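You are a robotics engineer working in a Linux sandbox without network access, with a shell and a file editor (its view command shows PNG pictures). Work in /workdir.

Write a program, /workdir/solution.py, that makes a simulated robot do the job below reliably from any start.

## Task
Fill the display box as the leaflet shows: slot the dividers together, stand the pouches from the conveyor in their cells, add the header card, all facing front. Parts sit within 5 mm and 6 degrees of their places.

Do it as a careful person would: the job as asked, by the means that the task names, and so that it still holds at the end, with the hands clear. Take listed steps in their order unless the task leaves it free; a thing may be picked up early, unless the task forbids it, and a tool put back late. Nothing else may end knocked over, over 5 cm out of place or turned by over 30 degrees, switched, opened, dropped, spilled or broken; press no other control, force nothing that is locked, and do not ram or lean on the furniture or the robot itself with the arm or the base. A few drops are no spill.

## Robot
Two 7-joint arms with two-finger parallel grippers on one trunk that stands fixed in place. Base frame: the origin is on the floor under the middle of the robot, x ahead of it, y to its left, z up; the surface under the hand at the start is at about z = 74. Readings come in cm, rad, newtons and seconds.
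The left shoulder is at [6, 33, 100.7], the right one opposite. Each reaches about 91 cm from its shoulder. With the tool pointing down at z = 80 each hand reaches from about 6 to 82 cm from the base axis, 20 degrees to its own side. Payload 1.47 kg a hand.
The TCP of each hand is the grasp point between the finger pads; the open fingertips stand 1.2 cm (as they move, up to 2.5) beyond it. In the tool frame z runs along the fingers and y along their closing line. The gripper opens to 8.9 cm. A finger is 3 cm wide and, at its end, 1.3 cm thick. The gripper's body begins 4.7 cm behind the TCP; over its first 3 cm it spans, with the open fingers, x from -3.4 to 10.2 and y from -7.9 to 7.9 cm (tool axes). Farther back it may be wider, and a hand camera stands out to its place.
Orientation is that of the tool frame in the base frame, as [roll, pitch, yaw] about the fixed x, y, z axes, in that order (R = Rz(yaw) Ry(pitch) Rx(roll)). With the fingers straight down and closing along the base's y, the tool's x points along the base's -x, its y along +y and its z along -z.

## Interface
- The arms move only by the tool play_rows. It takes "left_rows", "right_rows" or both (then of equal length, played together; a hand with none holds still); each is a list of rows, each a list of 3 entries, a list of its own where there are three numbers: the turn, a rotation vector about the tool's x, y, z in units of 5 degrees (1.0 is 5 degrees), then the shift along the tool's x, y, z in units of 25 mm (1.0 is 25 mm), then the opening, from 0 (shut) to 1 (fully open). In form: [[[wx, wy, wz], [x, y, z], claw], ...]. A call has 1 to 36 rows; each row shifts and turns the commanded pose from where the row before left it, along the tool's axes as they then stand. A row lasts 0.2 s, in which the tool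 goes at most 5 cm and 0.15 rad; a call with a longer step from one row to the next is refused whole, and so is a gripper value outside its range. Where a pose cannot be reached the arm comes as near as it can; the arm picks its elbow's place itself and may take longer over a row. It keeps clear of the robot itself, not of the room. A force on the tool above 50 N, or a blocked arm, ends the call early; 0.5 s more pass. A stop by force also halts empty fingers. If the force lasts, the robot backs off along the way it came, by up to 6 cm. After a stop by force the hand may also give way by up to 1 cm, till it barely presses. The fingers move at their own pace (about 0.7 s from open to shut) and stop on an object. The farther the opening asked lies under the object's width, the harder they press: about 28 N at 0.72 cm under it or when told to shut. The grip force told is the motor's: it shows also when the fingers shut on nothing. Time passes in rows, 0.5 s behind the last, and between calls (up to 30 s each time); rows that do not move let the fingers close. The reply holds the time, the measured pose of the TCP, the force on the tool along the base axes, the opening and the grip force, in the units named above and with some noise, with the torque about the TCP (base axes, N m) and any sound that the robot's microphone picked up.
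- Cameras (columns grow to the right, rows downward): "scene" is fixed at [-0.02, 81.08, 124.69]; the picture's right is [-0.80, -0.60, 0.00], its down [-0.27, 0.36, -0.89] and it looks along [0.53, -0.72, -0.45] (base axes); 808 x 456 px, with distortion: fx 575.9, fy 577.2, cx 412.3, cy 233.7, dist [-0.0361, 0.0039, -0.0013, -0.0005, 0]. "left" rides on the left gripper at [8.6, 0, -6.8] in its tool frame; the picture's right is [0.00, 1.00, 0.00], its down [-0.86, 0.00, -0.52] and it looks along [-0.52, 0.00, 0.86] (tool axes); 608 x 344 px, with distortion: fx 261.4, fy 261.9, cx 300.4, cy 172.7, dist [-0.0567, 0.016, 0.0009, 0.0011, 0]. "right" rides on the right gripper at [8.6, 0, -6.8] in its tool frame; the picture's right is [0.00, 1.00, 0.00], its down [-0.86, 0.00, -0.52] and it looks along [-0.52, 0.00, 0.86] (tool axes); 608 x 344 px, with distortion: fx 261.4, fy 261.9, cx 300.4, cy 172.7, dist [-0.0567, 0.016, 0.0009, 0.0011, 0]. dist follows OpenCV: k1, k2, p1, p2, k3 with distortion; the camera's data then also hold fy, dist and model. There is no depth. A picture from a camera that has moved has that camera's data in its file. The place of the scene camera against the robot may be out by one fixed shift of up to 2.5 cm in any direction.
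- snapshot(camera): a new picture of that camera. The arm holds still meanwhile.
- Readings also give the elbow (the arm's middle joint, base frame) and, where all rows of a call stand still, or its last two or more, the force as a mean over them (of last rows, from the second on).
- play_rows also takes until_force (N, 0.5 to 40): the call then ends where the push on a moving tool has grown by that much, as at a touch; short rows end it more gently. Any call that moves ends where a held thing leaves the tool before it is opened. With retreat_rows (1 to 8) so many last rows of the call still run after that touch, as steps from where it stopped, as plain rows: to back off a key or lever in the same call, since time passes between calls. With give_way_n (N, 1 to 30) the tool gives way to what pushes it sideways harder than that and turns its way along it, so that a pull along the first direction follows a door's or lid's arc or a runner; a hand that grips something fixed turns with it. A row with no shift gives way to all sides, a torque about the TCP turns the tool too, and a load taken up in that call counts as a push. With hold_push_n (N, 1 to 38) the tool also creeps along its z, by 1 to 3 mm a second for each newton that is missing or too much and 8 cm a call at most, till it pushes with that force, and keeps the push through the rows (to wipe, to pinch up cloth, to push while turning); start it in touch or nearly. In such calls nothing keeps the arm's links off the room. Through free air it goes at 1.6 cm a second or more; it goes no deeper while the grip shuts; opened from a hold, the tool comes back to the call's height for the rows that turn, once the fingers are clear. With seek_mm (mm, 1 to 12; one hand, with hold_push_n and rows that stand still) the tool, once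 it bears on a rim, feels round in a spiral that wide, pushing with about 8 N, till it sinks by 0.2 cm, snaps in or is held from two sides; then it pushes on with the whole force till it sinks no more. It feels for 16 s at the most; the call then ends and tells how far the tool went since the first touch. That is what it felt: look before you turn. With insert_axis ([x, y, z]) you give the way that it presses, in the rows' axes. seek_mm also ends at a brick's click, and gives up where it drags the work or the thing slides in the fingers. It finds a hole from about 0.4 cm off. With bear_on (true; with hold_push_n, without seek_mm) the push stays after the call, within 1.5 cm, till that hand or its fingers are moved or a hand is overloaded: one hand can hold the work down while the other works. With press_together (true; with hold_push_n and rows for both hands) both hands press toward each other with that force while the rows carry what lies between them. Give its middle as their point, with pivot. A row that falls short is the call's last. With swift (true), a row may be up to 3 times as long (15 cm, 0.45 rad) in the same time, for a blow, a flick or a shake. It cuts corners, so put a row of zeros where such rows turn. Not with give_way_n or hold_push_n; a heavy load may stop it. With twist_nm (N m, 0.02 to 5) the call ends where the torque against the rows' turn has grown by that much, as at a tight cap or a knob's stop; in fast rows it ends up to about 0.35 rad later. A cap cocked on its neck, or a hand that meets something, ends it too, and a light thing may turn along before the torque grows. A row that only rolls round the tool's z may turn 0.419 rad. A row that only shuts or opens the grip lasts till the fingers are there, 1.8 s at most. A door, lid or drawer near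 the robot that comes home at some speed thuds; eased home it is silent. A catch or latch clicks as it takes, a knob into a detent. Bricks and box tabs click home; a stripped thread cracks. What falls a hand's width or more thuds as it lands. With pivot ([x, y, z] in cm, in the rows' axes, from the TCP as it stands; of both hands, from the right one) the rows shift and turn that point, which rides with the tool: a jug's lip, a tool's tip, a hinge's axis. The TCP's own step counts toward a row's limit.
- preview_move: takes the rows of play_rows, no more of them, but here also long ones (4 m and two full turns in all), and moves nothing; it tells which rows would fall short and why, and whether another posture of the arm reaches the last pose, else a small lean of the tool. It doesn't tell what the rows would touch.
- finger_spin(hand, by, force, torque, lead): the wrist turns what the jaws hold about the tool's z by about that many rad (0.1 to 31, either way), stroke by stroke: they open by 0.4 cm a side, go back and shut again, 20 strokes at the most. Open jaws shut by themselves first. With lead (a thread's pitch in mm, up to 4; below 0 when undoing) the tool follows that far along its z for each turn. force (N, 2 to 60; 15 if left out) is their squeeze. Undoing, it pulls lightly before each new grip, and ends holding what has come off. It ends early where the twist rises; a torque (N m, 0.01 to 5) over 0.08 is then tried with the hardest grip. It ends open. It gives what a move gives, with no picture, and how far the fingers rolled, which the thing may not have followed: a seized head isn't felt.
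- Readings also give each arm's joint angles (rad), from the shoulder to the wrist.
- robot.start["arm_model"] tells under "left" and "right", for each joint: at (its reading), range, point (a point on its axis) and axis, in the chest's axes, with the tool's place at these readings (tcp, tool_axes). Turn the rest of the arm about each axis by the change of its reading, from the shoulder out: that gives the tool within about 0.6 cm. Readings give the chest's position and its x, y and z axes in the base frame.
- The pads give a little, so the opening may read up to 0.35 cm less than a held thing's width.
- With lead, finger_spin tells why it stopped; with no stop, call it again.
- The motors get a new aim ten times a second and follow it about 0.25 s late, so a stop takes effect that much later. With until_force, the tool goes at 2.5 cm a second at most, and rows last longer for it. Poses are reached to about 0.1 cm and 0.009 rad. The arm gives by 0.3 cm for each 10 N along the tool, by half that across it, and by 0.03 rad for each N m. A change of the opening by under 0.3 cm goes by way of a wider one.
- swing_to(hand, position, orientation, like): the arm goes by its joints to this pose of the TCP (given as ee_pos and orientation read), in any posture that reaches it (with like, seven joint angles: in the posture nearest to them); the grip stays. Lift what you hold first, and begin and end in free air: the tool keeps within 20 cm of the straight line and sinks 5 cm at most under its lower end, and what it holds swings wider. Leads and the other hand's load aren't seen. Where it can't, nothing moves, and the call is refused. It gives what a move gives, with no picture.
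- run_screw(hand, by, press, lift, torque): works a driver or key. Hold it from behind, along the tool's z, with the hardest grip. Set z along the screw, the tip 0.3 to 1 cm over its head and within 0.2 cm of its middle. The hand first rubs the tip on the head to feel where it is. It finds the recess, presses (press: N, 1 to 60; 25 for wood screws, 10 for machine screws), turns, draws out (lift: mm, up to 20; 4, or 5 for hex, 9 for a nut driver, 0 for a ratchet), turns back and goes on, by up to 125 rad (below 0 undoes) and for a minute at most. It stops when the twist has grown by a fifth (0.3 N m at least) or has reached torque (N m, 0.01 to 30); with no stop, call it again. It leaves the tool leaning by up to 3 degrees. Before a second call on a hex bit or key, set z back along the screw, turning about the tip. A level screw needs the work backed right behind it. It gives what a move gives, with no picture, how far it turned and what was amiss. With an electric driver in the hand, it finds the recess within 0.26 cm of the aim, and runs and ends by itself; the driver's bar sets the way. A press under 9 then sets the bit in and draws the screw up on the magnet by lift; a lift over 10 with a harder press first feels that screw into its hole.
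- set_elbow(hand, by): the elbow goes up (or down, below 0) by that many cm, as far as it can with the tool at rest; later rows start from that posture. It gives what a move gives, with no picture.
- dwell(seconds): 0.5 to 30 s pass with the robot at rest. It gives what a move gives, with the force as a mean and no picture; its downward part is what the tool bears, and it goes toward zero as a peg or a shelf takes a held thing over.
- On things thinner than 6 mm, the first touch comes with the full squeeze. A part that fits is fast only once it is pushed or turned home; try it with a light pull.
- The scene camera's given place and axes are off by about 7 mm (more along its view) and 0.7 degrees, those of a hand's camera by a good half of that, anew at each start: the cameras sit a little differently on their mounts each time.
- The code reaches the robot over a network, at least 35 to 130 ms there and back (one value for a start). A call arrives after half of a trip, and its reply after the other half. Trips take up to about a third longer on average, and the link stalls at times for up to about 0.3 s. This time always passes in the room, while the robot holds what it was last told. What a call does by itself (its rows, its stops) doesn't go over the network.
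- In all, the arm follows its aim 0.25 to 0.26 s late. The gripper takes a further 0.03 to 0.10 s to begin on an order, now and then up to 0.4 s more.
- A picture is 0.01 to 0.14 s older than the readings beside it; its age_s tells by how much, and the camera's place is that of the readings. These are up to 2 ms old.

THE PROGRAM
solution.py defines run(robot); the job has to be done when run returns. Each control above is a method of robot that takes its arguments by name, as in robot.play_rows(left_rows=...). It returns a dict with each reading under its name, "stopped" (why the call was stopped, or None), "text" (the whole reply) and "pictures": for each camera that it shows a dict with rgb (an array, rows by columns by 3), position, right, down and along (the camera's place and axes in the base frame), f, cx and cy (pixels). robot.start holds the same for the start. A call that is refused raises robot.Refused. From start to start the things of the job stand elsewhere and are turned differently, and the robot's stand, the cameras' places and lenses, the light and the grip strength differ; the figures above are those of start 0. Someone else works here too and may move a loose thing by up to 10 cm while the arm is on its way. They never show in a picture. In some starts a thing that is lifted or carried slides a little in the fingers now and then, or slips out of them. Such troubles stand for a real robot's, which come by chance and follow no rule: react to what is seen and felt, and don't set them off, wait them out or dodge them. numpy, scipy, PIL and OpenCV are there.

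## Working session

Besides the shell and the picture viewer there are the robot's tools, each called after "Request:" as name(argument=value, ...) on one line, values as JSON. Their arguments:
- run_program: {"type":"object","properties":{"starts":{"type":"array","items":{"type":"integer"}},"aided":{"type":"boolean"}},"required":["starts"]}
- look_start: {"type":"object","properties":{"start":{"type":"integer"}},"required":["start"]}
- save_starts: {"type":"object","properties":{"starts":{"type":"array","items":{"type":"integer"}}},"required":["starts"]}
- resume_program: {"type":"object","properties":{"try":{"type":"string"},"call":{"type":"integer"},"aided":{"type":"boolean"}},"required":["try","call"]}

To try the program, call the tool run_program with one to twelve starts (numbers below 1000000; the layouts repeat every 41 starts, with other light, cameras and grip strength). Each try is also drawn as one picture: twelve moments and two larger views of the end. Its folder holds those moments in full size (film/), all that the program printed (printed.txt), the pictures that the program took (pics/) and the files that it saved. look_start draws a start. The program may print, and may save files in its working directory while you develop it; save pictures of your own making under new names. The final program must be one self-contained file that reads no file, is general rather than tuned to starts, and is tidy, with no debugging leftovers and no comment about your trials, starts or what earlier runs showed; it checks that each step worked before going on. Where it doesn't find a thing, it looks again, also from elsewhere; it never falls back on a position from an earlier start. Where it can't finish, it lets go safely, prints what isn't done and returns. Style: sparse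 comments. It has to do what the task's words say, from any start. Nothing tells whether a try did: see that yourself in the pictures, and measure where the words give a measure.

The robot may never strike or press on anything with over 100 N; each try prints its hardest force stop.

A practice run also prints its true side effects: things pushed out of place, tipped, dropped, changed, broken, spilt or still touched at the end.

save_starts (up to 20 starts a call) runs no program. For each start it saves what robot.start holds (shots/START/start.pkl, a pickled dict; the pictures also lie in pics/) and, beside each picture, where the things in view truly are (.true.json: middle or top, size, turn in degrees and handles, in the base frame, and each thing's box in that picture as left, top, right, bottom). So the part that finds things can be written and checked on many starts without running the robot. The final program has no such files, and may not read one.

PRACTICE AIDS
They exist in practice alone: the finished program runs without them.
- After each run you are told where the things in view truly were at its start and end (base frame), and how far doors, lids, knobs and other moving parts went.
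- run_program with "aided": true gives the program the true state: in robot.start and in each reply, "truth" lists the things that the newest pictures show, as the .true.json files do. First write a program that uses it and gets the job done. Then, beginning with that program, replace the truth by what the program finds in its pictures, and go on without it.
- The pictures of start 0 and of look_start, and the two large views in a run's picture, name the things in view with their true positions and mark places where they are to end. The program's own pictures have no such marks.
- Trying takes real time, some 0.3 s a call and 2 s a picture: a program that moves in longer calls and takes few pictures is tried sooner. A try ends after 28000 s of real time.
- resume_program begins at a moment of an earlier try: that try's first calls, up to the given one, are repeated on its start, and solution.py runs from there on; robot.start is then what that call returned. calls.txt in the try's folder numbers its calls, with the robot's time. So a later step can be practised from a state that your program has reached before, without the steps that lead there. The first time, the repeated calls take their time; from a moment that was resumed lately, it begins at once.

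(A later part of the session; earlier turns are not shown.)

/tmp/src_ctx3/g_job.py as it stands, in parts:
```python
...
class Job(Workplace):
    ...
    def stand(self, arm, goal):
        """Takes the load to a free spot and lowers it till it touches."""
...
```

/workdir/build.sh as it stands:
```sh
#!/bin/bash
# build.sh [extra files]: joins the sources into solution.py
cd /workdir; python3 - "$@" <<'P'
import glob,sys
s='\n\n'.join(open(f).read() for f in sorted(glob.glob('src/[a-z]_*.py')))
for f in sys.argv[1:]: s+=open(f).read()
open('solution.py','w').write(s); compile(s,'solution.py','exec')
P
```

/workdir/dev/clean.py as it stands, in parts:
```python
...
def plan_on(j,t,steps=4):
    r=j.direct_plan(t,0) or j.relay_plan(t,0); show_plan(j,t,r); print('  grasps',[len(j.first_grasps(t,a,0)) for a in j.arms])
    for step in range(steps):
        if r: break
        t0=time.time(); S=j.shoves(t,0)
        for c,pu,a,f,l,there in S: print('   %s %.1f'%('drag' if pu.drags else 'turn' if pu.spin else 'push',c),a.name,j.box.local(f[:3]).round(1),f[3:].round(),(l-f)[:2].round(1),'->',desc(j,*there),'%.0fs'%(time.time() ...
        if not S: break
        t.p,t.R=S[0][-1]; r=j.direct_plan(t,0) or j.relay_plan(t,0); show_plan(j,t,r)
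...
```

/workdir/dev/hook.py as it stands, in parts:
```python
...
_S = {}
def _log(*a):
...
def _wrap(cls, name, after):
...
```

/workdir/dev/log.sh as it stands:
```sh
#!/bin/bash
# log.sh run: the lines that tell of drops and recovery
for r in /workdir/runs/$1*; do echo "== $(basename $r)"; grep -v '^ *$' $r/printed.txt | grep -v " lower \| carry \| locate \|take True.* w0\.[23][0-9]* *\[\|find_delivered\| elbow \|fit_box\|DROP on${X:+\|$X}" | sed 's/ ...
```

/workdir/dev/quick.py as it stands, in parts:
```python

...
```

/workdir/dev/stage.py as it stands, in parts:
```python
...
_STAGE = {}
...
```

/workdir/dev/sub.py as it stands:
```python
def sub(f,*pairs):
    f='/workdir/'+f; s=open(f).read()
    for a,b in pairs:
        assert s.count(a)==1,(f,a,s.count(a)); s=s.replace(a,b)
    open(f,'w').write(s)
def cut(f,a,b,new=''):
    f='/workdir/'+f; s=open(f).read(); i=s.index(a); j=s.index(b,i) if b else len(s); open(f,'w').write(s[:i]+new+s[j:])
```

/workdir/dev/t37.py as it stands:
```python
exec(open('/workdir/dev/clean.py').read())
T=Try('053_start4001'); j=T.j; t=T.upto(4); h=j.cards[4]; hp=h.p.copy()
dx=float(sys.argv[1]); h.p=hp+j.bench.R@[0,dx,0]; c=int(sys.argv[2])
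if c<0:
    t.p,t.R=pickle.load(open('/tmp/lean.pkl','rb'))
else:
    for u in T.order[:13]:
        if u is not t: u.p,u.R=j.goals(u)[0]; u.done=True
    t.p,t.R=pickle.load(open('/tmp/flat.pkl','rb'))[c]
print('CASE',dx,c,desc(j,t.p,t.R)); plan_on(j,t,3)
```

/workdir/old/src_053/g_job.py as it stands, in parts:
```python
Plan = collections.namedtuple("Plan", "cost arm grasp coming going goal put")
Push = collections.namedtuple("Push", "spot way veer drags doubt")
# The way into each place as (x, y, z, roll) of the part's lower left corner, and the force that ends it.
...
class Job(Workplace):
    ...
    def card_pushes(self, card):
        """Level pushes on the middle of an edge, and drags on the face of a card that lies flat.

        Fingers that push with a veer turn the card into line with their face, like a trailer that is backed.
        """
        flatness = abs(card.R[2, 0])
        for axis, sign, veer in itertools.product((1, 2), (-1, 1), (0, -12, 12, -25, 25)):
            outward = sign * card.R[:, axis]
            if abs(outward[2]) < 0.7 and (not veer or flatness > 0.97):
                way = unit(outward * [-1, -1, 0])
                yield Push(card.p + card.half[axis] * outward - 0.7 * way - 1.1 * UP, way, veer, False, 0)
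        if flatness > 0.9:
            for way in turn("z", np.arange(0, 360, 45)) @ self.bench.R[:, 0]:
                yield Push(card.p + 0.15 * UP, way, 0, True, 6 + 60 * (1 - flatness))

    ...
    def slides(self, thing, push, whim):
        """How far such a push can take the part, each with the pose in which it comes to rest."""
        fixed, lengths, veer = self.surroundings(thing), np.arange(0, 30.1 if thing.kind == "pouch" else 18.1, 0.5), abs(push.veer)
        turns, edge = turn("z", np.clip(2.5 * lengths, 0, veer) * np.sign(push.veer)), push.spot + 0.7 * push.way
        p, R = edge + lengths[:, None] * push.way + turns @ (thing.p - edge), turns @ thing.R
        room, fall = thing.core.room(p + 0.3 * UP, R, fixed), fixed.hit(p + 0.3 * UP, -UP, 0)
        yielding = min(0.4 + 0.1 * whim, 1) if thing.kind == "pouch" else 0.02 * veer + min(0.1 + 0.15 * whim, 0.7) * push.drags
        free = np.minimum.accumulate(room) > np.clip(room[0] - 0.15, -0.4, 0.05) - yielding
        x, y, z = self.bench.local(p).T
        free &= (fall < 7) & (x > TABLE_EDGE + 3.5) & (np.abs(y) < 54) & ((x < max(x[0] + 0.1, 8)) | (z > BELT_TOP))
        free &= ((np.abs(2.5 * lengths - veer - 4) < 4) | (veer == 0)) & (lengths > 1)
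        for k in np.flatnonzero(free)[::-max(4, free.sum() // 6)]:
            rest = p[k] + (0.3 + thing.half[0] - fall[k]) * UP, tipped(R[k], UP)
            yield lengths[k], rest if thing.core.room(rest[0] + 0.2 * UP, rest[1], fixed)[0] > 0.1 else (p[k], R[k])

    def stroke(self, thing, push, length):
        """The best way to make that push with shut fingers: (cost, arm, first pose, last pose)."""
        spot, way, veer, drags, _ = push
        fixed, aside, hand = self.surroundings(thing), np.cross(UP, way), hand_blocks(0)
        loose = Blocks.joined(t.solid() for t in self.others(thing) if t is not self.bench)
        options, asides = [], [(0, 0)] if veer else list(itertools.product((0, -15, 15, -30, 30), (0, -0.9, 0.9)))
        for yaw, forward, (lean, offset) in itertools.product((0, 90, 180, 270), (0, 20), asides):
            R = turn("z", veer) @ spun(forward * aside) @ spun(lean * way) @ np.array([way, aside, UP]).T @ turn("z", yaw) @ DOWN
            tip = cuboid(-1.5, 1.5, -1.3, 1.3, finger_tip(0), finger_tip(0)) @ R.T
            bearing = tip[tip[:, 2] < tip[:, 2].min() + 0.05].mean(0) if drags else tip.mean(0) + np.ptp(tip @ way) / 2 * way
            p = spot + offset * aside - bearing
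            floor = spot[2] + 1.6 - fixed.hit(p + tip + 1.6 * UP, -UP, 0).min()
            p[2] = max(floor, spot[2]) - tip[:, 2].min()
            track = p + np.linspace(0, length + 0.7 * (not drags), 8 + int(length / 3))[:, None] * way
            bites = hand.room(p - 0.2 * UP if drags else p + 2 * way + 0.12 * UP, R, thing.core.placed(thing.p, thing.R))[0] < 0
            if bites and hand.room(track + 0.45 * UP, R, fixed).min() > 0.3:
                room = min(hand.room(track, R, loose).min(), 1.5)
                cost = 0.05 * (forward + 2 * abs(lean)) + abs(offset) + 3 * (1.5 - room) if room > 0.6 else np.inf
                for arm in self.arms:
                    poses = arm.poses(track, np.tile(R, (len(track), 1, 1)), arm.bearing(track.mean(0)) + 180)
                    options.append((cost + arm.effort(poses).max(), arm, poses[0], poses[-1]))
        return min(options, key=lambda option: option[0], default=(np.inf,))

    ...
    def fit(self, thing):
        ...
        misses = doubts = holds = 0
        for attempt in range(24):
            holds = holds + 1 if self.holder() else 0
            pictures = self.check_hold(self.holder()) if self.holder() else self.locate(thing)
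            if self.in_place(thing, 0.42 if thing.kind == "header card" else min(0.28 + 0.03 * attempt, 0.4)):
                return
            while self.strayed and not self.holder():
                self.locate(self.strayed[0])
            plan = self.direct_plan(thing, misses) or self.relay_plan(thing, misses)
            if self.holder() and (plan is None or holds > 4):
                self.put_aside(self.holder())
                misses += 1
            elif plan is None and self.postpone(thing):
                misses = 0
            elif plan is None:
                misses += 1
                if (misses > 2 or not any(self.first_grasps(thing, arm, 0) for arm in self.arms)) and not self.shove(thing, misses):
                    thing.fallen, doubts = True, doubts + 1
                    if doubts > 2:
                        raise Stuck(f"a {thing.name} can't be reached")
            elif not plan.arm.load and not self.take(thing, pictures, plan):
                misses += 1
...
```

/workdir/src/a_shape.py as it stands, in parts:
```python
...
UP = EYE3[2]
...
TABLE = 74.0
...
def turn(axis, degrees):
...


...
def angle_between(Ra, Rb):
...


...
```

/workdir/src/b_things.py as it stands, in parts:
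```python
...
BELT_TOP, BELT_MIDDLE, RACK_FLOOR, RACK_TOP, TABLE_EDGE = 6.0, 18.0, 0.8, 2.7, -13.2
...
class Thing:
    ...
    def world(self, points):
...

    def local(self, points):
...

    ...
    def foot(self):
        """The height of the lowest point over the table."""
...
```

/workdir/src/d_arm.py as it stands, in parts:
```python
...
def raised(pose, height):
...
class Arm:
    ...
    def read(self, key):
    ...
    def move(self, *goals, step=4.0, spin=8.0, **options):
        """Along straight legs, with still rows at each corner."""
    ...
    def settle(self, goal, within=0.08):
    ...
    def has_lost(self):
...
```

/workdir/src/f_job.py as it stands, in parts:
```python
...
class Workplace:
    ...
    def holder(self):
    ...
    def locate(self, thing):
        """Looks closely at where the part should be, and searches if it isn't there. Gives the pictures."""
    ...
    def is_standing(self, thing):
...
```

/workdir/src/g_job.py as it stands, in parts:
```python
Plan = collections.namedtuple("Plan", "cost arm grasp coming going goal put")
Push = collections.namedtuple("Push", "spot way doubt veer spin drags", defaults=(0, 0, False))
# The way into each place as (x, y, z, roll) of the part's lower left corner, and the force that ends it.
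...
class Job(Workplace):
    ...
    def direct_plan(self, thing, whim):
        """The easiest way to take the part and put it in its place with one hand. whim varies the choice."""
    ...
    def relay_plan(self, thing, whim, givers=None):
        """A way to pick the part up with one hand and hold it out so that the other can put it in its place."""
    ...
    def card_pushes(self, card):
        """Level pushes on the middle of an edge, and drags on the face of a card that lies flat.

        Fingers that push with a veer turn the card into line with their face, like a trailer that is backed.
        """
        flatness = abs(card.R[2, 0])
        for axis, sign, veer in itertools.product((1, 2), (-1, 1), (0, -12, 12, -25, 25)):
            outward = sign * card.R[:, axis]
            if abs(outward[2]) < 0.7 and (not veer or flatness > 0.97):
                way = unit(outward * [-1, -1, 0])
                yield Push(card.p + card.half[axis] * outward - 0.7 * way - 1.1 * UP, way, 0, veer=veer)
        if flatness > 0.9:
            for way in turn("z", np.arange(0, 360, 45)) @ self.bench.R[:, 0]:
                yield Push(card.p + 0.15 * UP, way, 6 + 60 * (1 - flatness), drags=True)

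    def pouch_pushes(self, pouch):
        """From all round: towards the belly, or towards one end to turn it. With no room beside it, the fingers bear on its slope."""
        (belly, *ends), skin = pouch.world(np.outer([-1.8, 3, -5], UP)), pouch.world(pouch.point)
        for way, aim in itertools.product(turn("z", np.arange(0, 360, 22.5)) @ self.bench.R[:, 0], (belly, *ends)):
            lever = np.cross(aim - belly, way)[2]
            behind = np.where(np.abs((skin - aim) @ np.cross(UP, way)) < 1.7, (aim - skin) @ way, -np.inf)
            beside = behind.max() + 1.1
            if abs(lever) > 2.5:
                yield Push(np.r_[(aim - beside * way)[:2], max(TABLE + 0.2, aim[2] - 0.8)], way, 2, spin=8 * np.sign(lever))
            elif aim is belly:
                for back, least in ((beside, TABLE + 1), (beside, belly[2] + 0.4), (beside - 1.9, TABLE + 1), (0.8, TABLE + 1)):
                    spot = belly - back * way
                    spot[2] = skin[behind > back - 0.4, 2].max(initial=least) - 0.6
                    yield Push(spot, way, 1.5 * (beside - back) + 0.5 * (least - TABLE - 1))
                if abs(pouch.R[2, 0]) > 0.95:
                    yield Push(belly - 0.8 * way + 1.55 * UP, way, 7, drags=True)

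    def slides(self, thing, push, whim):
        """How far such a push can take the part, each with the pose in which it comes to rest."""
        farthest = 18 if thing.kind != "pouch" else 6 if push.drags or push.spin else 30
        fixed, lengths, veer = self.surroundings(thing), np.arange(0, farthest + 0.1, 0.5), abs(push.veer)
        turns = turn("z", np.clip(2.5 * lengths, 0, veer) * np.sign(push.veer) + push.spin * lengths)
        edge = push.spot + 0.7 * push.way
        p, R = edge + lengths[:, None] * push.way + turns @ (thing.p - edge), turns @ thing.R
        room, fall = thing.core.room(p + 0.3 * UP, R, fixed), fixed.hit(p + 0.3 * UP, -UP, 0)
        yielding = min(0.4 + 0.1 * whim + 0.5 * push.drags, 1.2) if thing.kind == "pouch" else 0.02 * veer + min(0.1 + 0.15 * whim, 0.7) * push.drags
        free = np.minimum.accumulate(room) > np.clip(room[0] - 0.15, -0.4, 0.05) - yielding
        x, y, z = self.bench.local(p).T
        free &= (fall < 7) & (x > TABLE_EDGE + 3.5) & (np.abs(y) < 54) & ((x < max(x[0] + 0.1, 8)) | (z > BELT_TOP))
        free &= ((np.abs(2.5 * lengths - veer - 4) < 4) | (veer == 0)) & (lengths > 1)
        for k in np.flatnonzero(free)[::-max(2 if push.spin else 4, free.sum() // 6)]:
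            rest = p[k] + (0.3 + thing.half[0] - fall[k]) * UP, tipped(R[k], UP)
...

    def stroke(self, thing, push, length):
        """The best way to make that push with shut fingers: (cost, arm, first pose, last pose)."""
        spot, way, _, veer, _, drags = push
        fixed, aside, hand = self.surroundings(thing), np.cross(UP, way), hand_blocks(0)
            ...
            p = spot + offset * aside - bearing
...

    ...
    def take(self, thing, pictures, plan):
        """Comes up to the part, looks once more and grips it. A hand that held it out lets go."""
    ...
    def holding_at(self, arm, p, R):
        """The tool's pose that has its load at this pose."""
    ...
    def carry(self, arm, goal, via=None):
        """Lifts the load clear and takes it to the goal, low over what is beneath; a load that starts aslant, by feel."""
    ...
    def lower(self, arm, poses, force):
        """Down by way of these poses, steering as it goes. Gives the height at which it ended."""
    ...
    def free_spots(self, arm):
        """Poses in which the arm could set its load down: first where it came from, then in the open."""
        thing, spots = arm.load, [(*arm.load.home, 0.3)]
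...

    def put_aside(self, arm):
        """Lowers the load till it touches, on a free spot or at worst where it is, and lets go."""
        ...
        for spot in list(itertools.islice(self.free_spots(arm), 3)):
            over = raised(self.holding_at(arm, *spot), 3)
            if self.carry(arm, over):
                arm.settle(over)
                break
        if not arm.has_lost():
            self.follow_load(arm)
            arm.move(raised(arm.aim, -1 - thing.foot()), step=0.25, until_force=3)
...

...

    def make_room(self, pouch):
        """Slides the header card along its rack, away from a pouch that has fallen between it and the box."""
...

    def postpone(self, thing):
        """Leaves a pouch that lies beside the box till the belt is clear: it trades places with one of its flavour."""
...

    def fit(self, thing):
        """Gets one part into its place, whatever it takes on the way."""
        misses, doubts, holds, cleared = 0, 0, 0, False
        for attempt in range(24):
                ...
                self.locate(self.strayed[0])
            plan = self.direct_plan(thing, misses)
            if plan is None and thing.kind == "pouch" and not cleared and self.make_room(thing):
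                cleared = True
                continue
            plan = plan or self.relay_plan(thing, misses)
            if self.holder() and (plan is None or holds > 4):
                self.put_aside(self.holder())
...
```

```bash
cd /workdir; python3 - <<'P'
exec(open('/workdir/dev/sub.py').read())
s=open('src/g_job.py').read()
a=s.index('    def make_room(self, pouch):'); b=s.index('    def postpone(self, thing):')
s=s[:a]+'''    def is_hemmed_in(self, thing):
        """Whether it is a pouch that has fallen into the lane between the belt and the header card."""
        (x, y, _), header = self.bench.local(thing.p), self.cards[4]
        racked = self.is_standing(header) and not header.done and self.bench.local(header.p)[0] > 3
        return racked and thing.kind == "pouch" and 6.5 < x < 14 and 11 < y < 45 and thing.foot() < 4

    def make_room(self):
        """Moves the header card to the rack's middle slot, as far from the box as it will stand."""
        header = self.cards[4]
        pictures = self.locate(header)
        plan = self.direct_plan(header, 0)
        if plan and self.take(header, pictures, plan):
            header.home = self.bench.world([0, 34.5, RACK_FLOOR + header.half[2]]), self.bench.R
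            plan.arm.release = plan.coming
            self.put_aside(plan.arm)
            self.locate(header)

'''+s[b:]
open('src/g_job.py','w').write(s)
sub('src/g_job.py',
('''            plan = self.direct_plan(thing, misses)
            if plan is None and thing.kind == "pouch" and not cleared and self.make_room(thing):
                cleared = True
                continue
            plan = plan or self.relay_plan(thing, misses)
            if self.holder() and''','''            plan = self.direct_plan(thing, misses) or self.relay_plan(thing, misses)
            doubtful = plan is None or misses > 1 or angle_between(plan.grasp.R, plan.grasp.held_R) > 30
            if doubtful and not roomier and self.is_hemmed_in(thing):
                roomier = True
                self.make_room()
            elif self.holder() and'''),
('''misses, doubts, holds, cleared = 0, 0, 0, False''','''misses, doubts, holds, roomier = 0, 0, 0, False'''),
('''            over = raised(self.holding_at(arm, *spot), 3)
            if self.carry(arm, over):
                arm.settle(over)
                break
        if not arm.has_lost():
''','''            if self.carry(arm, raised(self.holding_at(arm, *spot), 3)) and self.set_down(arm, *spot):
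                break
        if not arm.has_lost():
'''),
('''    def put_aside(self, arm):''','''    def set_down(self, arm, p, R):
        """Lowers the load to just over this spot; where it lands on a rack's rail, it feels for the slot."""
        for nudge in (0, 0.12, -0.12, 0.24, -0.24, 0.36, -0.36, 0.05, -0.07, 0.18, -0.18):
            pose = self.holding_at(arm, p + nudge * self.bench.R[:, 0], R)
            arm.settle(raised(pose, 3))
            height = self.lower(arm, [raised(pose, z) for z in (2.4, 1.2, 0.4)], 3) - pose[2]
            if arm.has_lost() or height < 1.1:
                return not arm.has_lost()
            arm.move(raised(arm.aim, 1))
        return False

    def put_aside(self, arm):'''),
('''        """Poses in which the arm could set its load down: first where it came from, then in the open."""''',
 '''        """Poses in which the arm could set its load down: first its home, then in the open."""'''))
P
sed -i 's/h.p=hp+j.bench.R@\[0,dx,0\]/h.p=hp+j.bench.R@[-5.9,4,0]/' dev/t37.py; sed -i 's/S=j.shoves(t,0)/S=j.shoves(t,globals().get("WH",0))/' dev/clean.py; sed -i 's/^print(.CASE/WH=dx; print('"'"'CASE/' dev/t37.py
rm /tmp/o_*; for a in "1 0" "1 1" "3 0" "1 -1"; do (OMP_NUM_THREADS=1 python3 dev/t37.py $a > "/tmp/o_$a.txt" 2>&1 &) ; done; sleep 20; while pgrep -f t37.py >/dev/null; do sleep 2; done; cat /tmp/o_*.txt
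```

```text
CASE 1.0 -1 [ 7.87 17.38  5.5 ] y-54 t0 n[ 0.81  0.58 -0.  ]
  plan ('insert', 1.6, 'left', 0.3, array([126.,   0.,  -0.]), array([-0.  , -0.  ,  6.45]))
  grasps [51, 29]
CASE 1.0 0 [ 9.57 19.01  1.58] y10 t92 n[ 0.01 -0.03  1.  ]
  plan None
  grasps [0, 0]
   drag 86.4 right [ 9.8 21.7  5.9] [202.  -0.  15.] [-2.8 -1.1] -> [ 6.8  17.87  1.58] y10 t92 n[ 0.01 -0.03  1.  ] 10s
   drag 87.0 left [10.  20.8  5.7] [180.  -0.  -0.] [-2.  0.] -> [ 7.57 19.01  1.58] y10 t92 n[ 0.01 -0.03  1.  ] 10s
   drag 87.2 left [10.  20.5  5.7] [157.  -0.  -0.] [-1.8  0.8] -> [ 7.73 19.78  1.58] y10 t92 n[ 0.01 -0.03  1.  ] 10s
  plan None
   drag 86.8 left [ 6.2 18.9  5.7] [247.   0.   0.] [1.  2.3] -> [ 7.76 20.18  1.58] y10 t92 n[ 0.01 -0.03  1.  ] 4s
   drag 87.0 left [ 7.4 18.8  5.7] [270.   0.   0.] [0. 2.] -> [ 6.8  19.87  1.58] y10 t92 n[ 0.01 -0.03  1.  ] 4s
   drag 87.5 right [ 6.5 18.4  5.7] [225.   0.   0.] [1.1 1.1] -> [ 7.86 18.93  1.58] y10 t92 n[ 0.01 -0.03  1.  ] 4s
  plan None
   drag 83.3 left [ 7.7 22.7  5.7] [247.  -0.  -0.] [-1.1 -2.8] -> [ 6.61 17.4   1.58] y10 t92 n[ 0.01 -0.03  1.  ] 4s
   drag 86.6 left [ 8.2 22.3  5.9] [225.  -0.  15.] [-2.5 -2.5] -> [ 5.28 17.7   1.58] y10 t92 n[ 0.01 -0.03  1.  ] 4s
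   drag 87.0 left [ 7.6 22.9  5.9] [225.  -0.  15.] [-1.1 -1.1] -> [ 6.7  19.11  1.58] y10 t92 n[ 0.01 -0.03  1.  ] 4s
  plan None
CASE 1.0 1 [11.46 20.29  1.23] y40 t101 n[ 0.13 -0.15  0.98]
  plan None
  grasps [0, 0]
   push 6.7 left [10.4 24.1  5.5] [247.  -0.  -0.] [-2.4 -5.7] -> [ 9.36 15.2   1.23] y40 t101 n[ 0.13 -0.15  0.98] 27s
   drag 10.5 left [10.6 22.4  5.6] [247.  -0.  -0.] [-2.3 -5.5] -> [ 9.17 14.74  1.23] y40 t101 n[ 0.13 -0.15  0.98] 27s
   push 84.0 left [10.3 28.2  2.9] [180.   0.  -0.] [-0.  -4.2] -> [11.46 16.79  1.23] y40 t101 n[ 0.13 -0.15  0.98] 27s
  plan ('offer', 8.7, 'left', 4.7, array([130.,   4.,  -0.]), array([ 0.42, -0.  , -4.31]))
CASE 3.0 0 [ 9.57 19.01  1.58] y10 t92 n[ 0.01 -0.03  1.  ]
  plan None
  grasps [0, 0]
   drag 86.7 left [10.  20.8  5.7] [180.  -0.  -0.] [-2.  0.] -> [ 7.57 19.01  1.58] y10 t92 n[ 0.01 -0.03  1.  ] 14s
   drag 88.0 left [10.  20.5  5.7] [247.  -0.   0.] [-2.3  1. ] -> [ 7.26 19.97  1.58] y10 t92 n[ 0.01 -0.03  1.  ] 14s
   drag 88.2 left [10.  21.1  5.7] [292.  -0.   0.] [-1.4 -0.6] -> [ 8.19 18.44  1.58] y10 t92 n[ 0.01 -0.03  1.  ] 14s
  plan None
   push 6.4 left [10.4 23.9  4.9] [135.   0.  -0.] [-1.6 -1.6] -> [ 6.51 17.95  1.58] y10 t92 n[ 0.01 -0.03  1.  ] 13s
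   push 8.7 left [ 9.5 21.8  5.3] [225.  -0.  -0.] [-1.6 -1.6] -> [ 6.51 17.95  1.58] y10 t92 n[ 0.01 -0.03  1.  ] 13s
   push 82.5 left [10.7 20.8  4.7] [270.  -0.   0.] [-3.2  0. ] -> [ 5.07 19.01  1.58] y10 t92 n[ 0.01 -0.03  1.  ] 13s
  plan ('offer', 7.8, 'left', 4.7, array([280.,  17.,   0.]), array([ 1.29, -0.  , -2.65]))
```

```bash
cd /workdir; python3 - <<'P'
exec(open('/workdir/dev/sub.py').read())
s=open('src/g_job.py').read()
a=s.index('    def pouch_pushes(self, pouch):'); b=s.index('    def slides(self')
s=s[:a]+'''    def pouch_pushes(self, pouch):
        """Towards the belly from all round; where there is no room beside it, the fingers bear on its slope or its top."""
        belly, skin = pouch.world(-1.8 * UP), pouch.world(pouch.point)
        for way in turn("z", np.arange(0, 360, 22.5)) @ self.bench.R[:, 0]:
            behind = np.where(np.abs((skin - belly) @ np.cross(UP, way)) < 1.7, (belly - skin) @ way, -np.inf)
            beside = behind.max() + 1.1
            for back, least in ((beside, TABLE + 1), (beside, belly[2] + 0.4), (beside - 1.9, TABLE + 1), (0.8, TABLE + 1)):
                spot = belly - back * way
                spot[2] = skin[behind > back - 0.4, 2].max(initial=least) - 0.6
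                yield Push(spot, way, 0, False, 1.5 * (beside - back) + 0.5 * (least - TABLE - 1))
            if abs(pouch.R[2, 0]) > 0.95:
                yield Push(belly - 0.8 * way + 1.55 * UP, way, 0, True, 7)

'''+s[b:]
open('src/g_job.py','w').write(s)
sub('src/g_job.py',
('''"spot way doubt veer spin drags", defaults=(0, 0, False))''','''"spot way veer drags doubt")'''),
('''way, 0, veer=veer)''','''way, veer, False, 0)'''),
('''way, 6 + 60 * (1 - flatness), drags=True)''','''way, 0, True, 6 + 60 * (1 - flatness))'''),
('''6 if push.drags or push.spin else 30''','''6 if push.drags else 30'''),
('''        turns = turn("z", np.clip(2.5 * lengths, 0, veer) * np.sign(push.veer) + push.spin * lengths)
        edge = push.spot + 0.7 * push.way
''','''        turns, edge = turn("z", np.clip(2.5 * lengths, 0, veer) * np.sign(push.veer)), push.spot + 0.7 * push.way
'''),
('''max(2 if push.spin else 4, free''','''max(4, free'''),
('''spot, way, _, veer, _, drags = push''','''spot, way, veer, drags, _ = push'''))
P
sed -i "s/'drag' if pu.drags else 'turn' if pu.spin else 'push'/'drag' if pu.drags else 'push'/" dev/clean.py
diff old/src_053/g_job.py src/g_job.py | grep -c '^[<>]'
cat > /tmp/stcfg.py <<'E'
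_P = {0: None, 1: None, 4: None, 5: None, 6: None}
_STAGE.update({6: {**_P, 7: (9.8, 22, 6, 90, -25), 13: None}, 7: {**_P, 7: (9.8, 17, 6.5, 60, 15)}, 8: {**_P, 7: (10.2, 20, 6, 100, -20)},
 9: {**_P, 7: (9, 16.5, 7, 30, 0), 13: None}, 10: {**_P, 7: (10, 28, 6.5, 90, -22)}, 12: {**_P, 7: (9.8, 16, 6.5, 90, 22)}})
_S['limit'] = 560; _S['shoves'] = 1
Job.postpone = lambda j, t: False
_wrap(Job, 'set_down', lambda j, r, a, *x: f'{r}')
_shoves = Job.shoves
def _shoves2(j, t, w):
    r = _shoves(j, t, w)
    if r: _log('  plan', 'drag' if r[0][1].drags else 'push', round(r[0][0]), j.box.local(r[0][3][:3]).round(1), (r[0][4] - r[0][3])[:2].round(1), 'whim', w)
    return r
Job.shoves = _shoves2
E
./build.sh dev/hook.py dev/quick.py dev/stage.py /tmp/stcfg.py; python3 dev/t37.py 3 0 | tail -3
```

```text
57
   push 8.7 left [ 9.5 21.8  5.3] [225.  -0.  -0.] [-1.6 -1.6] -> [ 6.51 17.95  1.58] y10 t92 n[ 0.01 -0.03  1.  ] 9s
   push 82.5 left [10.7 20.8  4.7] [270.  -0.   0.] [-3.2  0. ] -> [ 5.07 19.01  1.58] y10 t92 n[ 0.01 -0.03  1.  ] 9s
  plan ('offer', 7.8, 'left', 4.7, array([280.,  17.,   0.]), array([ 1.29, -0.  , -2.65]))
```

Request:
run_program(starts=[6,7,8,9,10,12], aided=true)

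```text
start 6: the program ran to its end; ended at 527 s after 277 calls; force stops 0; side effects: none; picture: runs/055_start6/film.png
truly, at the start (base frame, cm): long divider strip middle [46.5, 45.5, 77.5], turned -90.0 degrees; short divider strip middle [49.0, -12.0, 77.6], turned -90.0 degrees; long divider strip middle [52.0, 45.5, 77.5], turned -90.0 degrees; short divider strip middle [55.0, -12.0, 77.6], turned -90.0 degrees; header card middle [57.9, 45.5, 83.8], turned -90.0 degrees; mini pouch middle [70.7, 52.8, 85.5], turned -98.0 degrees; mini pouch middle [71.0, 42.7, 85.5], turned -90.0 degrees; mini pouch middle [70.0, 33.5, 85.5], turned -84.0 degrees; mini pouch middle [70.8, 23.9, 85.5], turned -45.0 degrees; mini pouch middle [67.5, 14.5, 85.5], turned -2.0 degrees; mini pouch middle [68.5, 2.4, 85.5], turned -176.0 degrees; mini pouch middle [69.7, -7.8, 85.5], turned 151.0 degrees; mini pouch middle [69.7, -16.8, 85.5], turned -78.0 degrees; mini pouch middle [70.4, -32.6, 85.5], turned 8.0 degrees; display box middle [52.4, 15.0, 77.7], turned -90.0 degrees
truly, at the end (base frame, cm): long divider strip middle [54.5, 15.1, 77.1], turned -90.0 degrees; short divider strip middle [49.0, -12.0, 77.6], turned -90.0 degrees; long divider strip middle [49.8, 15.2, 77.1], turned -90.0 degrees; short divider strip middle [55.0, -12.0, 77.6], turned -90.0 degrees; header card middle [59.6, 15.1, 83.4], turned -90.0 degrees; mini pouch middle [56.9, 15.2, 79.9], turned -90.0 degrees; mini pouch middle [56.9, 23.1, 79.9], turned -90.0 degrees; mini pouch middle [56.9, 7.2, 79.9], turned -90.0 degrees; mini pouch middle [70.8, 23.9, 85.5], turned -45.0 degrees; mini pouch middle [52.2, 23.1, 79.9], turned -90.0 degrees; mini pouch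 middle [68.5, 2.4, 85.5], turned -176.0 degrees; mini pouch middle [69.7, -7.8, 85.5], turned 151.0 degrees; mini pouch middle [69.7, -16.8, 85.5], turned -78.0 degrees; mini pouch middle [70.4, -32.6, 85.5], turned 8.0 degrees; nut pouch middle [28.7, -87.5, 92.8], turned -87.0 degrees; nut pouch middle [10.7, -87.5, 92.8], turned -93.0 degrees

start 7: the program ran to its end; ended at 427 s after 220 calls; force stops 0; side effects: none; picture: runs/055_start7/film.png
truly, at the start (base frame, cm): long divider strip middle [31.5, 40.5, 77.5], turned -90.0 degrees; short divider strip middle [34.0, -17.0, 77.6], turned -90.0 degrees; long divider strip middle [37.0, 40.5, 77.5], turned -90.0 degrees; short divider strip middle [40.0, -17.0, 77.6], turned -90.0 degrees; header card middle [42.9, 40.5, 83.8], turned -90.0 degrees; mini pouch middle [55.0, 49.3, 85.5], turned -97.0 degrees; mini pouch middle [55.0, 38.5, 85.5], turned -91.0 degrees; mini pouch middle [55.3, 29.8, 85.5], turned -87.0 degrees; mini pouch middle [54.4, 19.0, 85.5], turned -92.0 degrees; mini pouch middle [54.8, 8.9, 85.5], turned -86.0 degrees; mini pouch middle [54.6, -2.7, 85.5], turned -99.0 degrees; mini pouch middle [54.3, -11.7, 85.5], turned -87.0 degrees; mini pouch middle [54.7, -21.7, 85.5], turned -85.0 degrees; mini pouch middle [55.2, -33.2, 85.5], turned 53.0 degrees; display box middle [37.4, 10.0, 77.7], turned -90.0 degrees; display leaflet middle [77.4, 5.0, 96.3], turned -90.0 degrees
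truly, at the end (base frame, cm): long divider strip middle [39.3, 9.9, 77.1], turned -90.0 degrees; short divider strip middle [34.0, -17.0, 77.6], turned -90.0 degrees; long divider strip middle [34.7, 9.9, 77.1], turned -90.0 degrees; short divider strip middle [40.0, -17.0, 77.6], turned -90.0 degrees; header card middle [42.9, 40.5, 83.8], turned -90.0 degrees; mini pouch middle [41.7, 10.0, 79.9], turned -90.0 degrees; mini pouch middle [41.6, 17.8, 79.9], turned -90.0 degrees; mini pouch middle [41.7, 2.2, 79.9], turned -90.0 degrees; mini pouch middle [36.9, 2.1, 79.9], turned -90.0 degrees; mini pouch middle [54.8, 8.9, 85.5], turned -86.0 degrees; mini pouch middle [54.6, -2.7, 85.5], turned -99.0 degrees; mini pouch middle [54.3, -11.7, 85.5], turned -87.0 degrees; mini pouch middle [54.7, -21.7, 85.5], turned -85.0 degrees; mini pouch middle [55.2, -33.2, 85.5], turned 53.0 degrees

start 8: the program ran to its end; ended at 473 s after 230 calls; force stops 0; side effects: none; picture: runs/055_start8/film.png
truly, at the start (base frame, cm): long divider strip middle [41.5, 25.5, 77.5], turned -90.0 degrees; short divider strip middle [44.0, -32.0, 77.6], turned -90.0 degrees; long divider strip middle [47.0, 25.5, 77.5], turned -90.0 degrees; short divider strip middle [50.0, -32.0, 77.6], turned -90.0 degrees; header card middle [52.9, 25.5, 83.8], turned -90.0 degrees; mini pouch middle [64.7, 33.8, 85.5], turned -101.0 degrees; mini pouch middle [65.1, 23.6, 85.5], turned -84.0 degrees; mini pouch middle [64.7, 14.7, 85.5], turned -82.0 degrees; mini pouch middle [65.4, 2.9, 85.5], turned -92.0 degrees; mini pouch middle [64.7, -7.6, 85.5], turned -89.0 degrees; mini pouch middle [65.0, -16.5, 85.5], turned -97.0 degrees; mini pouch middle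 [65.9, -23.8, 85.5], turned 13.0 degrees; mini pouch middle [63.8, -37.3, 85.5], turned 59.0 degrees; mini pouch middle [65.5, -49.1, 85.5], turned -88.0 degrees; display box middle [47.4, -5.0, 77.7], turned -90.0 degrees
truly, at the end (base frame, cm): long divider strip middle [49.4, -5.0, 77.1], turned -90.0 degrees; short divider strip middle [44.0, -32.0, 77.6], turned -90.0 degrees; long divider strip middle [44.8, -5.0, 77.1], turned -90.0 degrees; short divider strip middle [50.0, -32.0, 77.6], turned -90.0 degrees; header card middle [51.9, 25.6, 83.8], turned -90.0 degrees; mini pouch middle [51.9, -5.0, 79.9], turned -90.0 degrees; mini pouch middle [51.8, 2.9, 79.9], turned -90.0 degrees; mini pouch middle [51.8, -12.8, 79.9], turned -90.0 degrees; mini pouch middle [65.4, 2.9, 85.5], turned -92.0 degrees; mini pouch middle [47.2, 3.1, 79.9], turned -90.0 degrees; mini pouch middle [65.0, -16.5, 85.5], turned -97.0 degrees; mini pouch middle [65.9, -23.8, 85.5], turned 13.0 degrees; mini pouch middle [63.8, -37.3, 85.5], turned 59.0 degrees; mini pouch middle [65.5, -49.1, 85.5], turned -88.0 degrees

start 9: the program ran to its end; ended at 444 s after 234 calls; force stops 0; side effects: none; picture: runs/055_start9/film.png
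truly, at the start (base frame, cm): long divider strip middle [36.5, 30.5, 77.5], turned -90.0 degrees; short divider strip middle [39.0, -27.0, 77.6], turned -90.0 degrees; long divider strip middle [42.0, 30.5, 77.5], turned -90.0 degrees; short divider strip middle [45.0, -27.0, 77.6], turned -90.0 degrees; header card middle [47.9, 30.5, 83.8], turned -90.0 degrees; mini pouch middle [60.6, 41.8, 85.5], turned -97.0 degrees; mini pouch middle [60.5, 30.5, 85.5], turned -96.0 degrees; mini pouch middle [59.3, 20.7, 85.5], turned -165.0 degrees; mini pouch middle [60.1, 9.3, 85.5], turned -105.0 degrees; mini pouch middle [60.1, -2.4, 85.5], turned -84.0 degrees; mini pouch middle [58.5, -13.0, 85.5], turned 161.0 degrees; mini pouch middle [60.0, -21.5, 85.5], turned -90.0 degrees; mini pouch middle [58.8, -30.1, 85.5], turned 6.0 degrees; mini pouch middle [60.7, -47.9, 85.5], turned -179.0 degrees; display box middle [42.4, 0.0, 77.7], turned -90.0 degrees; display leaflet middle [82.6, -5.8, 96.3], turned -92.0 degrees
truly, at the end (base frame, cm): long divider strip middle [44.6, 0.0, 77.1], turned -90.0 degrees; short divider strip middle [39.0, -27.0, 77.6], turned -90.0 degrees; long divider strip middle [39.8, 0.1, 77.1], turned -90.0 degrees; short divider strip middle [45.0, -27.0, 77.6], turned -90.0 degrees; header card middle [49.7, 0.0, 83.4], turned -90.0 degrees; mini pouch middle [46.8, 0.1, 79.9], turned -90.0 degrees; mini pouch middle [46.9, 8.0, 79.9], turned -90.0 degrees; mini pouch middle [47.0, -7.9, 79.9], turned -90.0 degrees; mini pouch middle [42.3, -7.6, 79.9], turned -90.0 degrees; mini pouch middle [60.1, -2.4, 85.5], turned -84.0 degrees; mini pouch middle [58.5, -13.0, 85.5], turned 161.0 degrees; mini pouch middle [60.0, -21.5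, 85.5], turned -90.0 degrees; mini pouch middle [58.8, -30.1, 85.5], turned 6.0 degrees; mini pouch middle [60.7, -47.9, 85.5], turned -179.0 degrees

start 10: the program ran to its end; ended at 638 s after 270 calls; force stops 0; side effects: none; picture: runs/055_start10/film.png
truly, at the start (base frame, cm): long divider strip middle [46.5, 25.5, 77.5], turned -90.0 degrees; short divider strip middle [49.0, -32.0, 77.6], turned -90.0 degrees; long divider strip middle [52.0, 25.5, 77.5], turned -90.0 degrees; short divider strip middle [55.0, -32.0, 77.6], turned -90.0 degrees; header card middle [57.9, 25.5, 83.8], turned -90.0 degrees; mini pouch middle [71.6, 31.7, 85.5], turned -3.0 degrees; mini pouch middle [69.7, 23.2, 85.5], turned -97.0 degrees; mini pouch middle [70.0, 13.5, 85.5], turned -84.0 degrees; mini pouch middle [70.1, 4.3, 85.5], turned -91.0 degrees; mini pouch middle [70.1, -5.9, 85.5], turned -83.0 degrees; mini pouch middle [70.3, -16.0, 85.5], turned -99.0 degrees; mini pouch middle [71.3, -26.3, 85.5], turned 83.0 degrees; mini pouch middle [69.6, -41.5, 85.5], turned -85.0 degrees; mini pouch middle [70.9, -52.8, 85.5], turned -73.0 degrees; display box middle [52.4, -5.0, 77.7], turned -90.0 degrees
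truly, at the end (base frame, cm): long divider strip middle [54.5, -4.9, 77.1], turned -90.0 degrees; short divider strip middle [49.0, -32.0, 77.6], turned -90.0 degrees; long divider strip middle [49.9, -5.1, 77.1], turned -90.0 degrees; short divider strip middle [55.0, -32.0, 77.6], turned -90.0 degrees; header card middle [51.4, 29.7, 83.8], turned -90.0 degrees; mini pouch middle [56.9, -4.8, 79.9], turned -90.0 degrees; mini pouch middle [56.9, 3.0, 79.9], turned -90.0 degrees; mini pouch middle [57.0, -12.8, 79.9], turned -90.0 degrees; mini pouch middle [52.2, -12.9, 79.9], turned -90.0 degrees; mini pouch middle [70.1, -5.9, 85.5], turned -83.0 degrees; mini pouch middle [70.3, -16.0, 85.5], turned -99.0 degrees; mini pouch middle [71.3, -26.3, 85.5], turned 83.0 degrees

start 12: the program ran to its end; ended at 463 s after 227 calls; force stops 0; side effects: none; picture: runs/055_start12/film.png
truly, at the start (base frame, cm): long divider strip middle [36.5, 35.5, 77.5], turned -90.0 degrees; short divider strip middle [39.0, -22.0, 77.6], turned -90.0 degrees; long divider strip middle [42.0, 35.5, 77.5], turned -90.0 degrees; short divider strip middle [45.0, -22.0, 77.6], turned -90.0 degrees; header card middle [47.9, 35.5, 83.8], turned -90.0 degrees; mini pouch middle [58.8, 42.1, 85.5], turned 98.0 degrees; mini pouch middle [60.0, 33.5, 85.5], turned -91.0 degrees; mini pouch middle [60.1, 23.1, 85.5], turned -83.0 degrees; mini pouch middle [61.0, 10.1, 85.5], turned -180.0 degrees; mini pouch middle [59.7, 2.4, 85.5], turned -88.0 degrees; mini pouch middle [59.9, -7.4, 85.5], turned -93.0 degrees; mini pouch middle [60.1, -16.6, 85.5], turned -77.0 degrees; mini pouch middle [59.7, -25.8, 85.5], turned -86.0 degrees; mini pouch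 middle [60.6, -41.1, 85.5], turned 20.0 degrees; display box middle [42.4, 5.0, 77.7], turned -90.0 degrees
truly, at the end (base frame, cm): long divider strip middle [44.5, 5.0, 77.1], turned -90.0 degrees; short divider strip middle [39.0, -22.0, 77.6], turned -90.0 degrees; long divider strip middle [39.8, 5.0, 77.1], turned -90.0 degrees; short divider strip middle [45.0, -22.0, 77.6], turned -90.0 degrees; header card middle [47.9, 35.5, 83.8], turned -90.0 degrees; mini pouch middle [46.9, 4.9, 79.9], turned -90.0 degrees; mini pouch middle [46.8, 12.8, 79.9], turned -90.0 degrees; mini pouch middle [46.9, -2.8, 79.9], turned -90.0 degrees; mini pouch middle [61.0, 10.1, 85.5], turned -180.0 degrees; mini pouch middle [42.2, 12.9, 79.9], turned -90.0 degrees; mini pouch middle [59.9, -7.4, 85.5], turned -93.0 degrees; mini pouch middle [60.1, -16.6, 85.5], turned -77.0 degrees; mini pouch middle [59.7, -25.8, 85.5], turned -86.0 degrees; mini pouch middle [60.6, -41.1, 85.5], turned 20.0 degrees
```

```bash
cd /workdir; for r in 6 7 8 9 10 12; do X="search\|relay_plan None\|START\|Not in\|END\|climb\|recheck" N=60 W=150 dev/log.sh 055_start$r | awk '/STAGED|^==/{p=($0~/STAGED/); if($0~/^==/)print} p'; done
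```

```text
== 055_start6
p49 STAGED True (9.8, 22, 6, 90, -25)
p49 has_lost SLIP teal pouch after 0.0 s, moved [0.01 -0.01 0.02]
p53 pin_down True teal [7.9 20.9 5.5] y109 t0 ERR [-0.03 0.01 -0. ] dy-1 T0
p56 set_down True
p56 put_aside [0.02 34.58 22.63]
p64 FITTED teal [0. 8. 5.8] y-90 t0 ERR [0.04 0.03 -0.05] dy-0 T0
p66 confirm NO teal [4.9 8. 5.8] y-90 t0 ERR [0.08 -0. -0.05] dy0 T0 [349.89 1. ]
p68 FITTED teal [4.7 8.1 5.8] y-90 t0 ERR [-0.06 0.04 -0.05] dy-0 T0
p74 FITTED header card at [7.5 0.2 9.4] y-90 t0 ERR [0.02 0.03 -0.05] dy-0 T0
== 055_start7
p52 STAGED False (9.8, 17, 6.5, 60, 15)
p52 has_lost SLIP red pouch after 0.0 s, moved [-0. -0.03 0. ]
p58 FITTED red [-0.1 -7.9 5.8] y-90 t0 ERR [-0.08 -0.04 -0.05] dy-0 T0
== 055_start8
p45 STAGED True (10.2, 20, 6, 100, -20)
p45 has_lost SLIP teal pouch after 0.0 s, moved [-0. -0. -0.01]
p49 pin_down True teal [-0.7 16.4 1.6] y-89 t92 ERR [-0.09 0.1 -0.01] dy-0 T92
p49 plan drag 15 [1.8 15.6 6.3] [-2.8 2.8] whim 1
p49 stroke True None at [-0.63 18.34 5.47] [405. -15. 20.] want [-1.04 18.47 5.87] F [0.8 -0.3 4. ]
p49 shove True teal [-3.5 19.3 1.7] y-89 t90 ERR [-0.81 0.43 0.53] dy-3 T99
p51 pin_down True teal [-2.8 18.9 1.2] y-86 t100 ERR [-0.11 0.1 0.04] dy0 T99
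p51 relay_plan ((9.1), 'right', 4.7, 0, ([-7., 27., 17.]))
p52 take True right [364. -10. 1.] teal [-2.8 18.9 1.2] y-86 t100 ERR [-0.11 -0.1 -0.06] dy1 T99 w4.64 
p54 check_hold teal [-6.8 26.6 16.5] y172 t43 ERR [-0.04 0.09 0.11] dy-1 T42
p55 take True left [182. -15. -40.] teal [-6.8 26.6 16.5] y172 t43 ERR [-0.14 0.09 0.11] dy-0 T42 w0.8 
p58 FITTED teal [-0. 8.1 5.8] y-91 t0 ERR [0.01 0.08 -0.05] dy-1 T0
== 055_start9
p45 STAGED True (9, 16.5, 7, 30, 0)
p45 has_lost SLIP red pouch after 0.0 s, moved [0.01 -0.02 0.03]
p49 pin_down True red [9.4 16.5 5.5] y-59 t0 ERR [0.06 -0.09 -0. ] dy1 T0
p53 FITTED red [0.1 -7.7 5.8] y-89 t0 ERR [0.05 -0.03 -0.05] dy1 T0
p61 FITTED header card at [7.5 -0. 9.3] y-90 t1 ERR [0.01 -0.06 -0.05] dy0 T0
== 055_start10
p48 STAGED True (10, 28, 6.5, 90, -22)
p48 has_lost SLIP red pouch after 0.0 s, moved [-0.01 -0. 0. ]
p48 unwind left [-0.62 -0.33 -0.03 2. -0.01 1.47 -0.13]
p52 pin_down True red [10. 32.4 2.4] y179 t89 ERR [0.05 0.04 -0.05] dy0 T89
p55 set_down True
p55 put_aside [-0.23 35.92 22.53]
p59 pin_down True red [10. 32.4 2.5] y-180 t90 ERR [-0.02 0.05 0.07] dy1 T89
p59 plan push -2 [10. 24.5 2.9] [-0. 22.2] whim 1
p59 stroke True None at [10. 46.66 3.18] [180. 0. 0.] want [9.98 46.74 3.23] F [0.3 0. -0.7]
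p59 shove True red [10. 53.9 1.7] y-180 t90 ERR [1.56 0.55 0.53] dy-1 T99
p61 pin_down True red [8.5 53.4 1.2] y-179 t98 ERR [0.09 0.03 0.05] dy0 T99
p61 relay_plan ((9.6), 'left', 4.7, 0, ([11., 27., 14.]))
p62 take True left [271. -8. 2.] red [8.5 53.4 1.2] y-179 t98 ERR [-0.01 0.03 0.05] dy0 T99 w4.53 
p64 check_hold red [11. 27.4 13.8] y1 t68 ERR [-0.01 -0.04 0.01] dy1 T69
p65 play right FAIL None want [63.08 16.48 90.31 193. 12.68 66.84] off [0.04 0.02 0.08 -3.89 -3.54 0.2 ] spare 7.6 roll 14/29 bend 26/53
p65 take True right [189. 9. 67.] red [11. 27.4 13.8] y1 t68 ERR [-0.01 -0.04 0.01] dy0 T67 w0.57 
p65 play right FAIL None want [63.12 16.5 91.89 189.11 9.14 67.04] off [-0.09 0.08 -0.05 3.85 3.34 -0.46] spare 7.6 roll 14/29 bend 27/53
p66 unwind right [-0.68 -0.34 0.03 1.99 0.01 1.49 -0.14]
p68 FITTED red [0. -8. 5.9] y-90 t0 ERR [0.05 0.02 -0.05] dy0 T0
== 055_start12
p47 STAGED True (9.8, 16, 6.5, 90, 22)
p47 has_lost SLIP teal pouch after 0.0 s, moved [0.02 0. 0.01]
p51 pin_down True teal [8. 19.4 5.5] y-112 t0 ERR [-0.03 -0.04 -0. ] dy0 T0
p51 relay_plan ((12.4), 'left', 0.3, 0, ([-1., 23., 18.]))
p54 check_hold teal [-0.9 22.6 18. ] y-66 t42 ERR [-0.05 -0.04 -0.12] dy-1 T42
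p58 FITTED teal [0.1 7.9 5.9] y-90 t0 ERR [0.05 -0.03 -0.05] dy-0 T0
```

```bash
cd /workdir && ./build.sh && cp solution.py old/solution_056.py && mkdir -p old/src_056 && cp src/*.py old/src_056/ && wc solution.py && python -m py_compile solution.py && grep -n "truth\|imwrite\|open(\|pickle\|DEBUG\|debug" solution.py | head; grep -n "#" solution.py | head -60; grep -n "print(" solution.py
```

```text
  2035  13878 110958 solution.py
146:# Parts have their thickness along x (the front looks along -x), their width along y and their top along z.
147:# The box's frame stands on the table under the middle of its cells.
153:# How far a pose may be off along and about a thing's own axes.
340:    glare = (rgb[..., 0] > 250) & (rgb[..., 2] < 245) & (blue > 0.75 * green)  # bright card's red is cut off
365:        hue[(np.abs(hue - 34) < 4) & (saturation < 0.5) & (value < 0.55)] = 30  # card in the shade
368:        # The second half of the masks is for faces seen so obliquely that their sheen pales them.
713:# A pose is [x, y, z, yaw, tilt, lean]: fingers down, turned by yaw, tilted about the closing line, leant across it.
1448:# The way into each place as (x, y, z, roll) of the part's lower left corner, and the force that ends it.
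1449:# The header feels for the back wall, then with that corner for the side wall.
1800:        # Lengthwise, a short divider bridges the narrow gap beside the box.
2033:            print("Stopped:", trouble)
2035:    print("Not in place: " + ", ".join(missing) if missing else "The display box is filled.")
```

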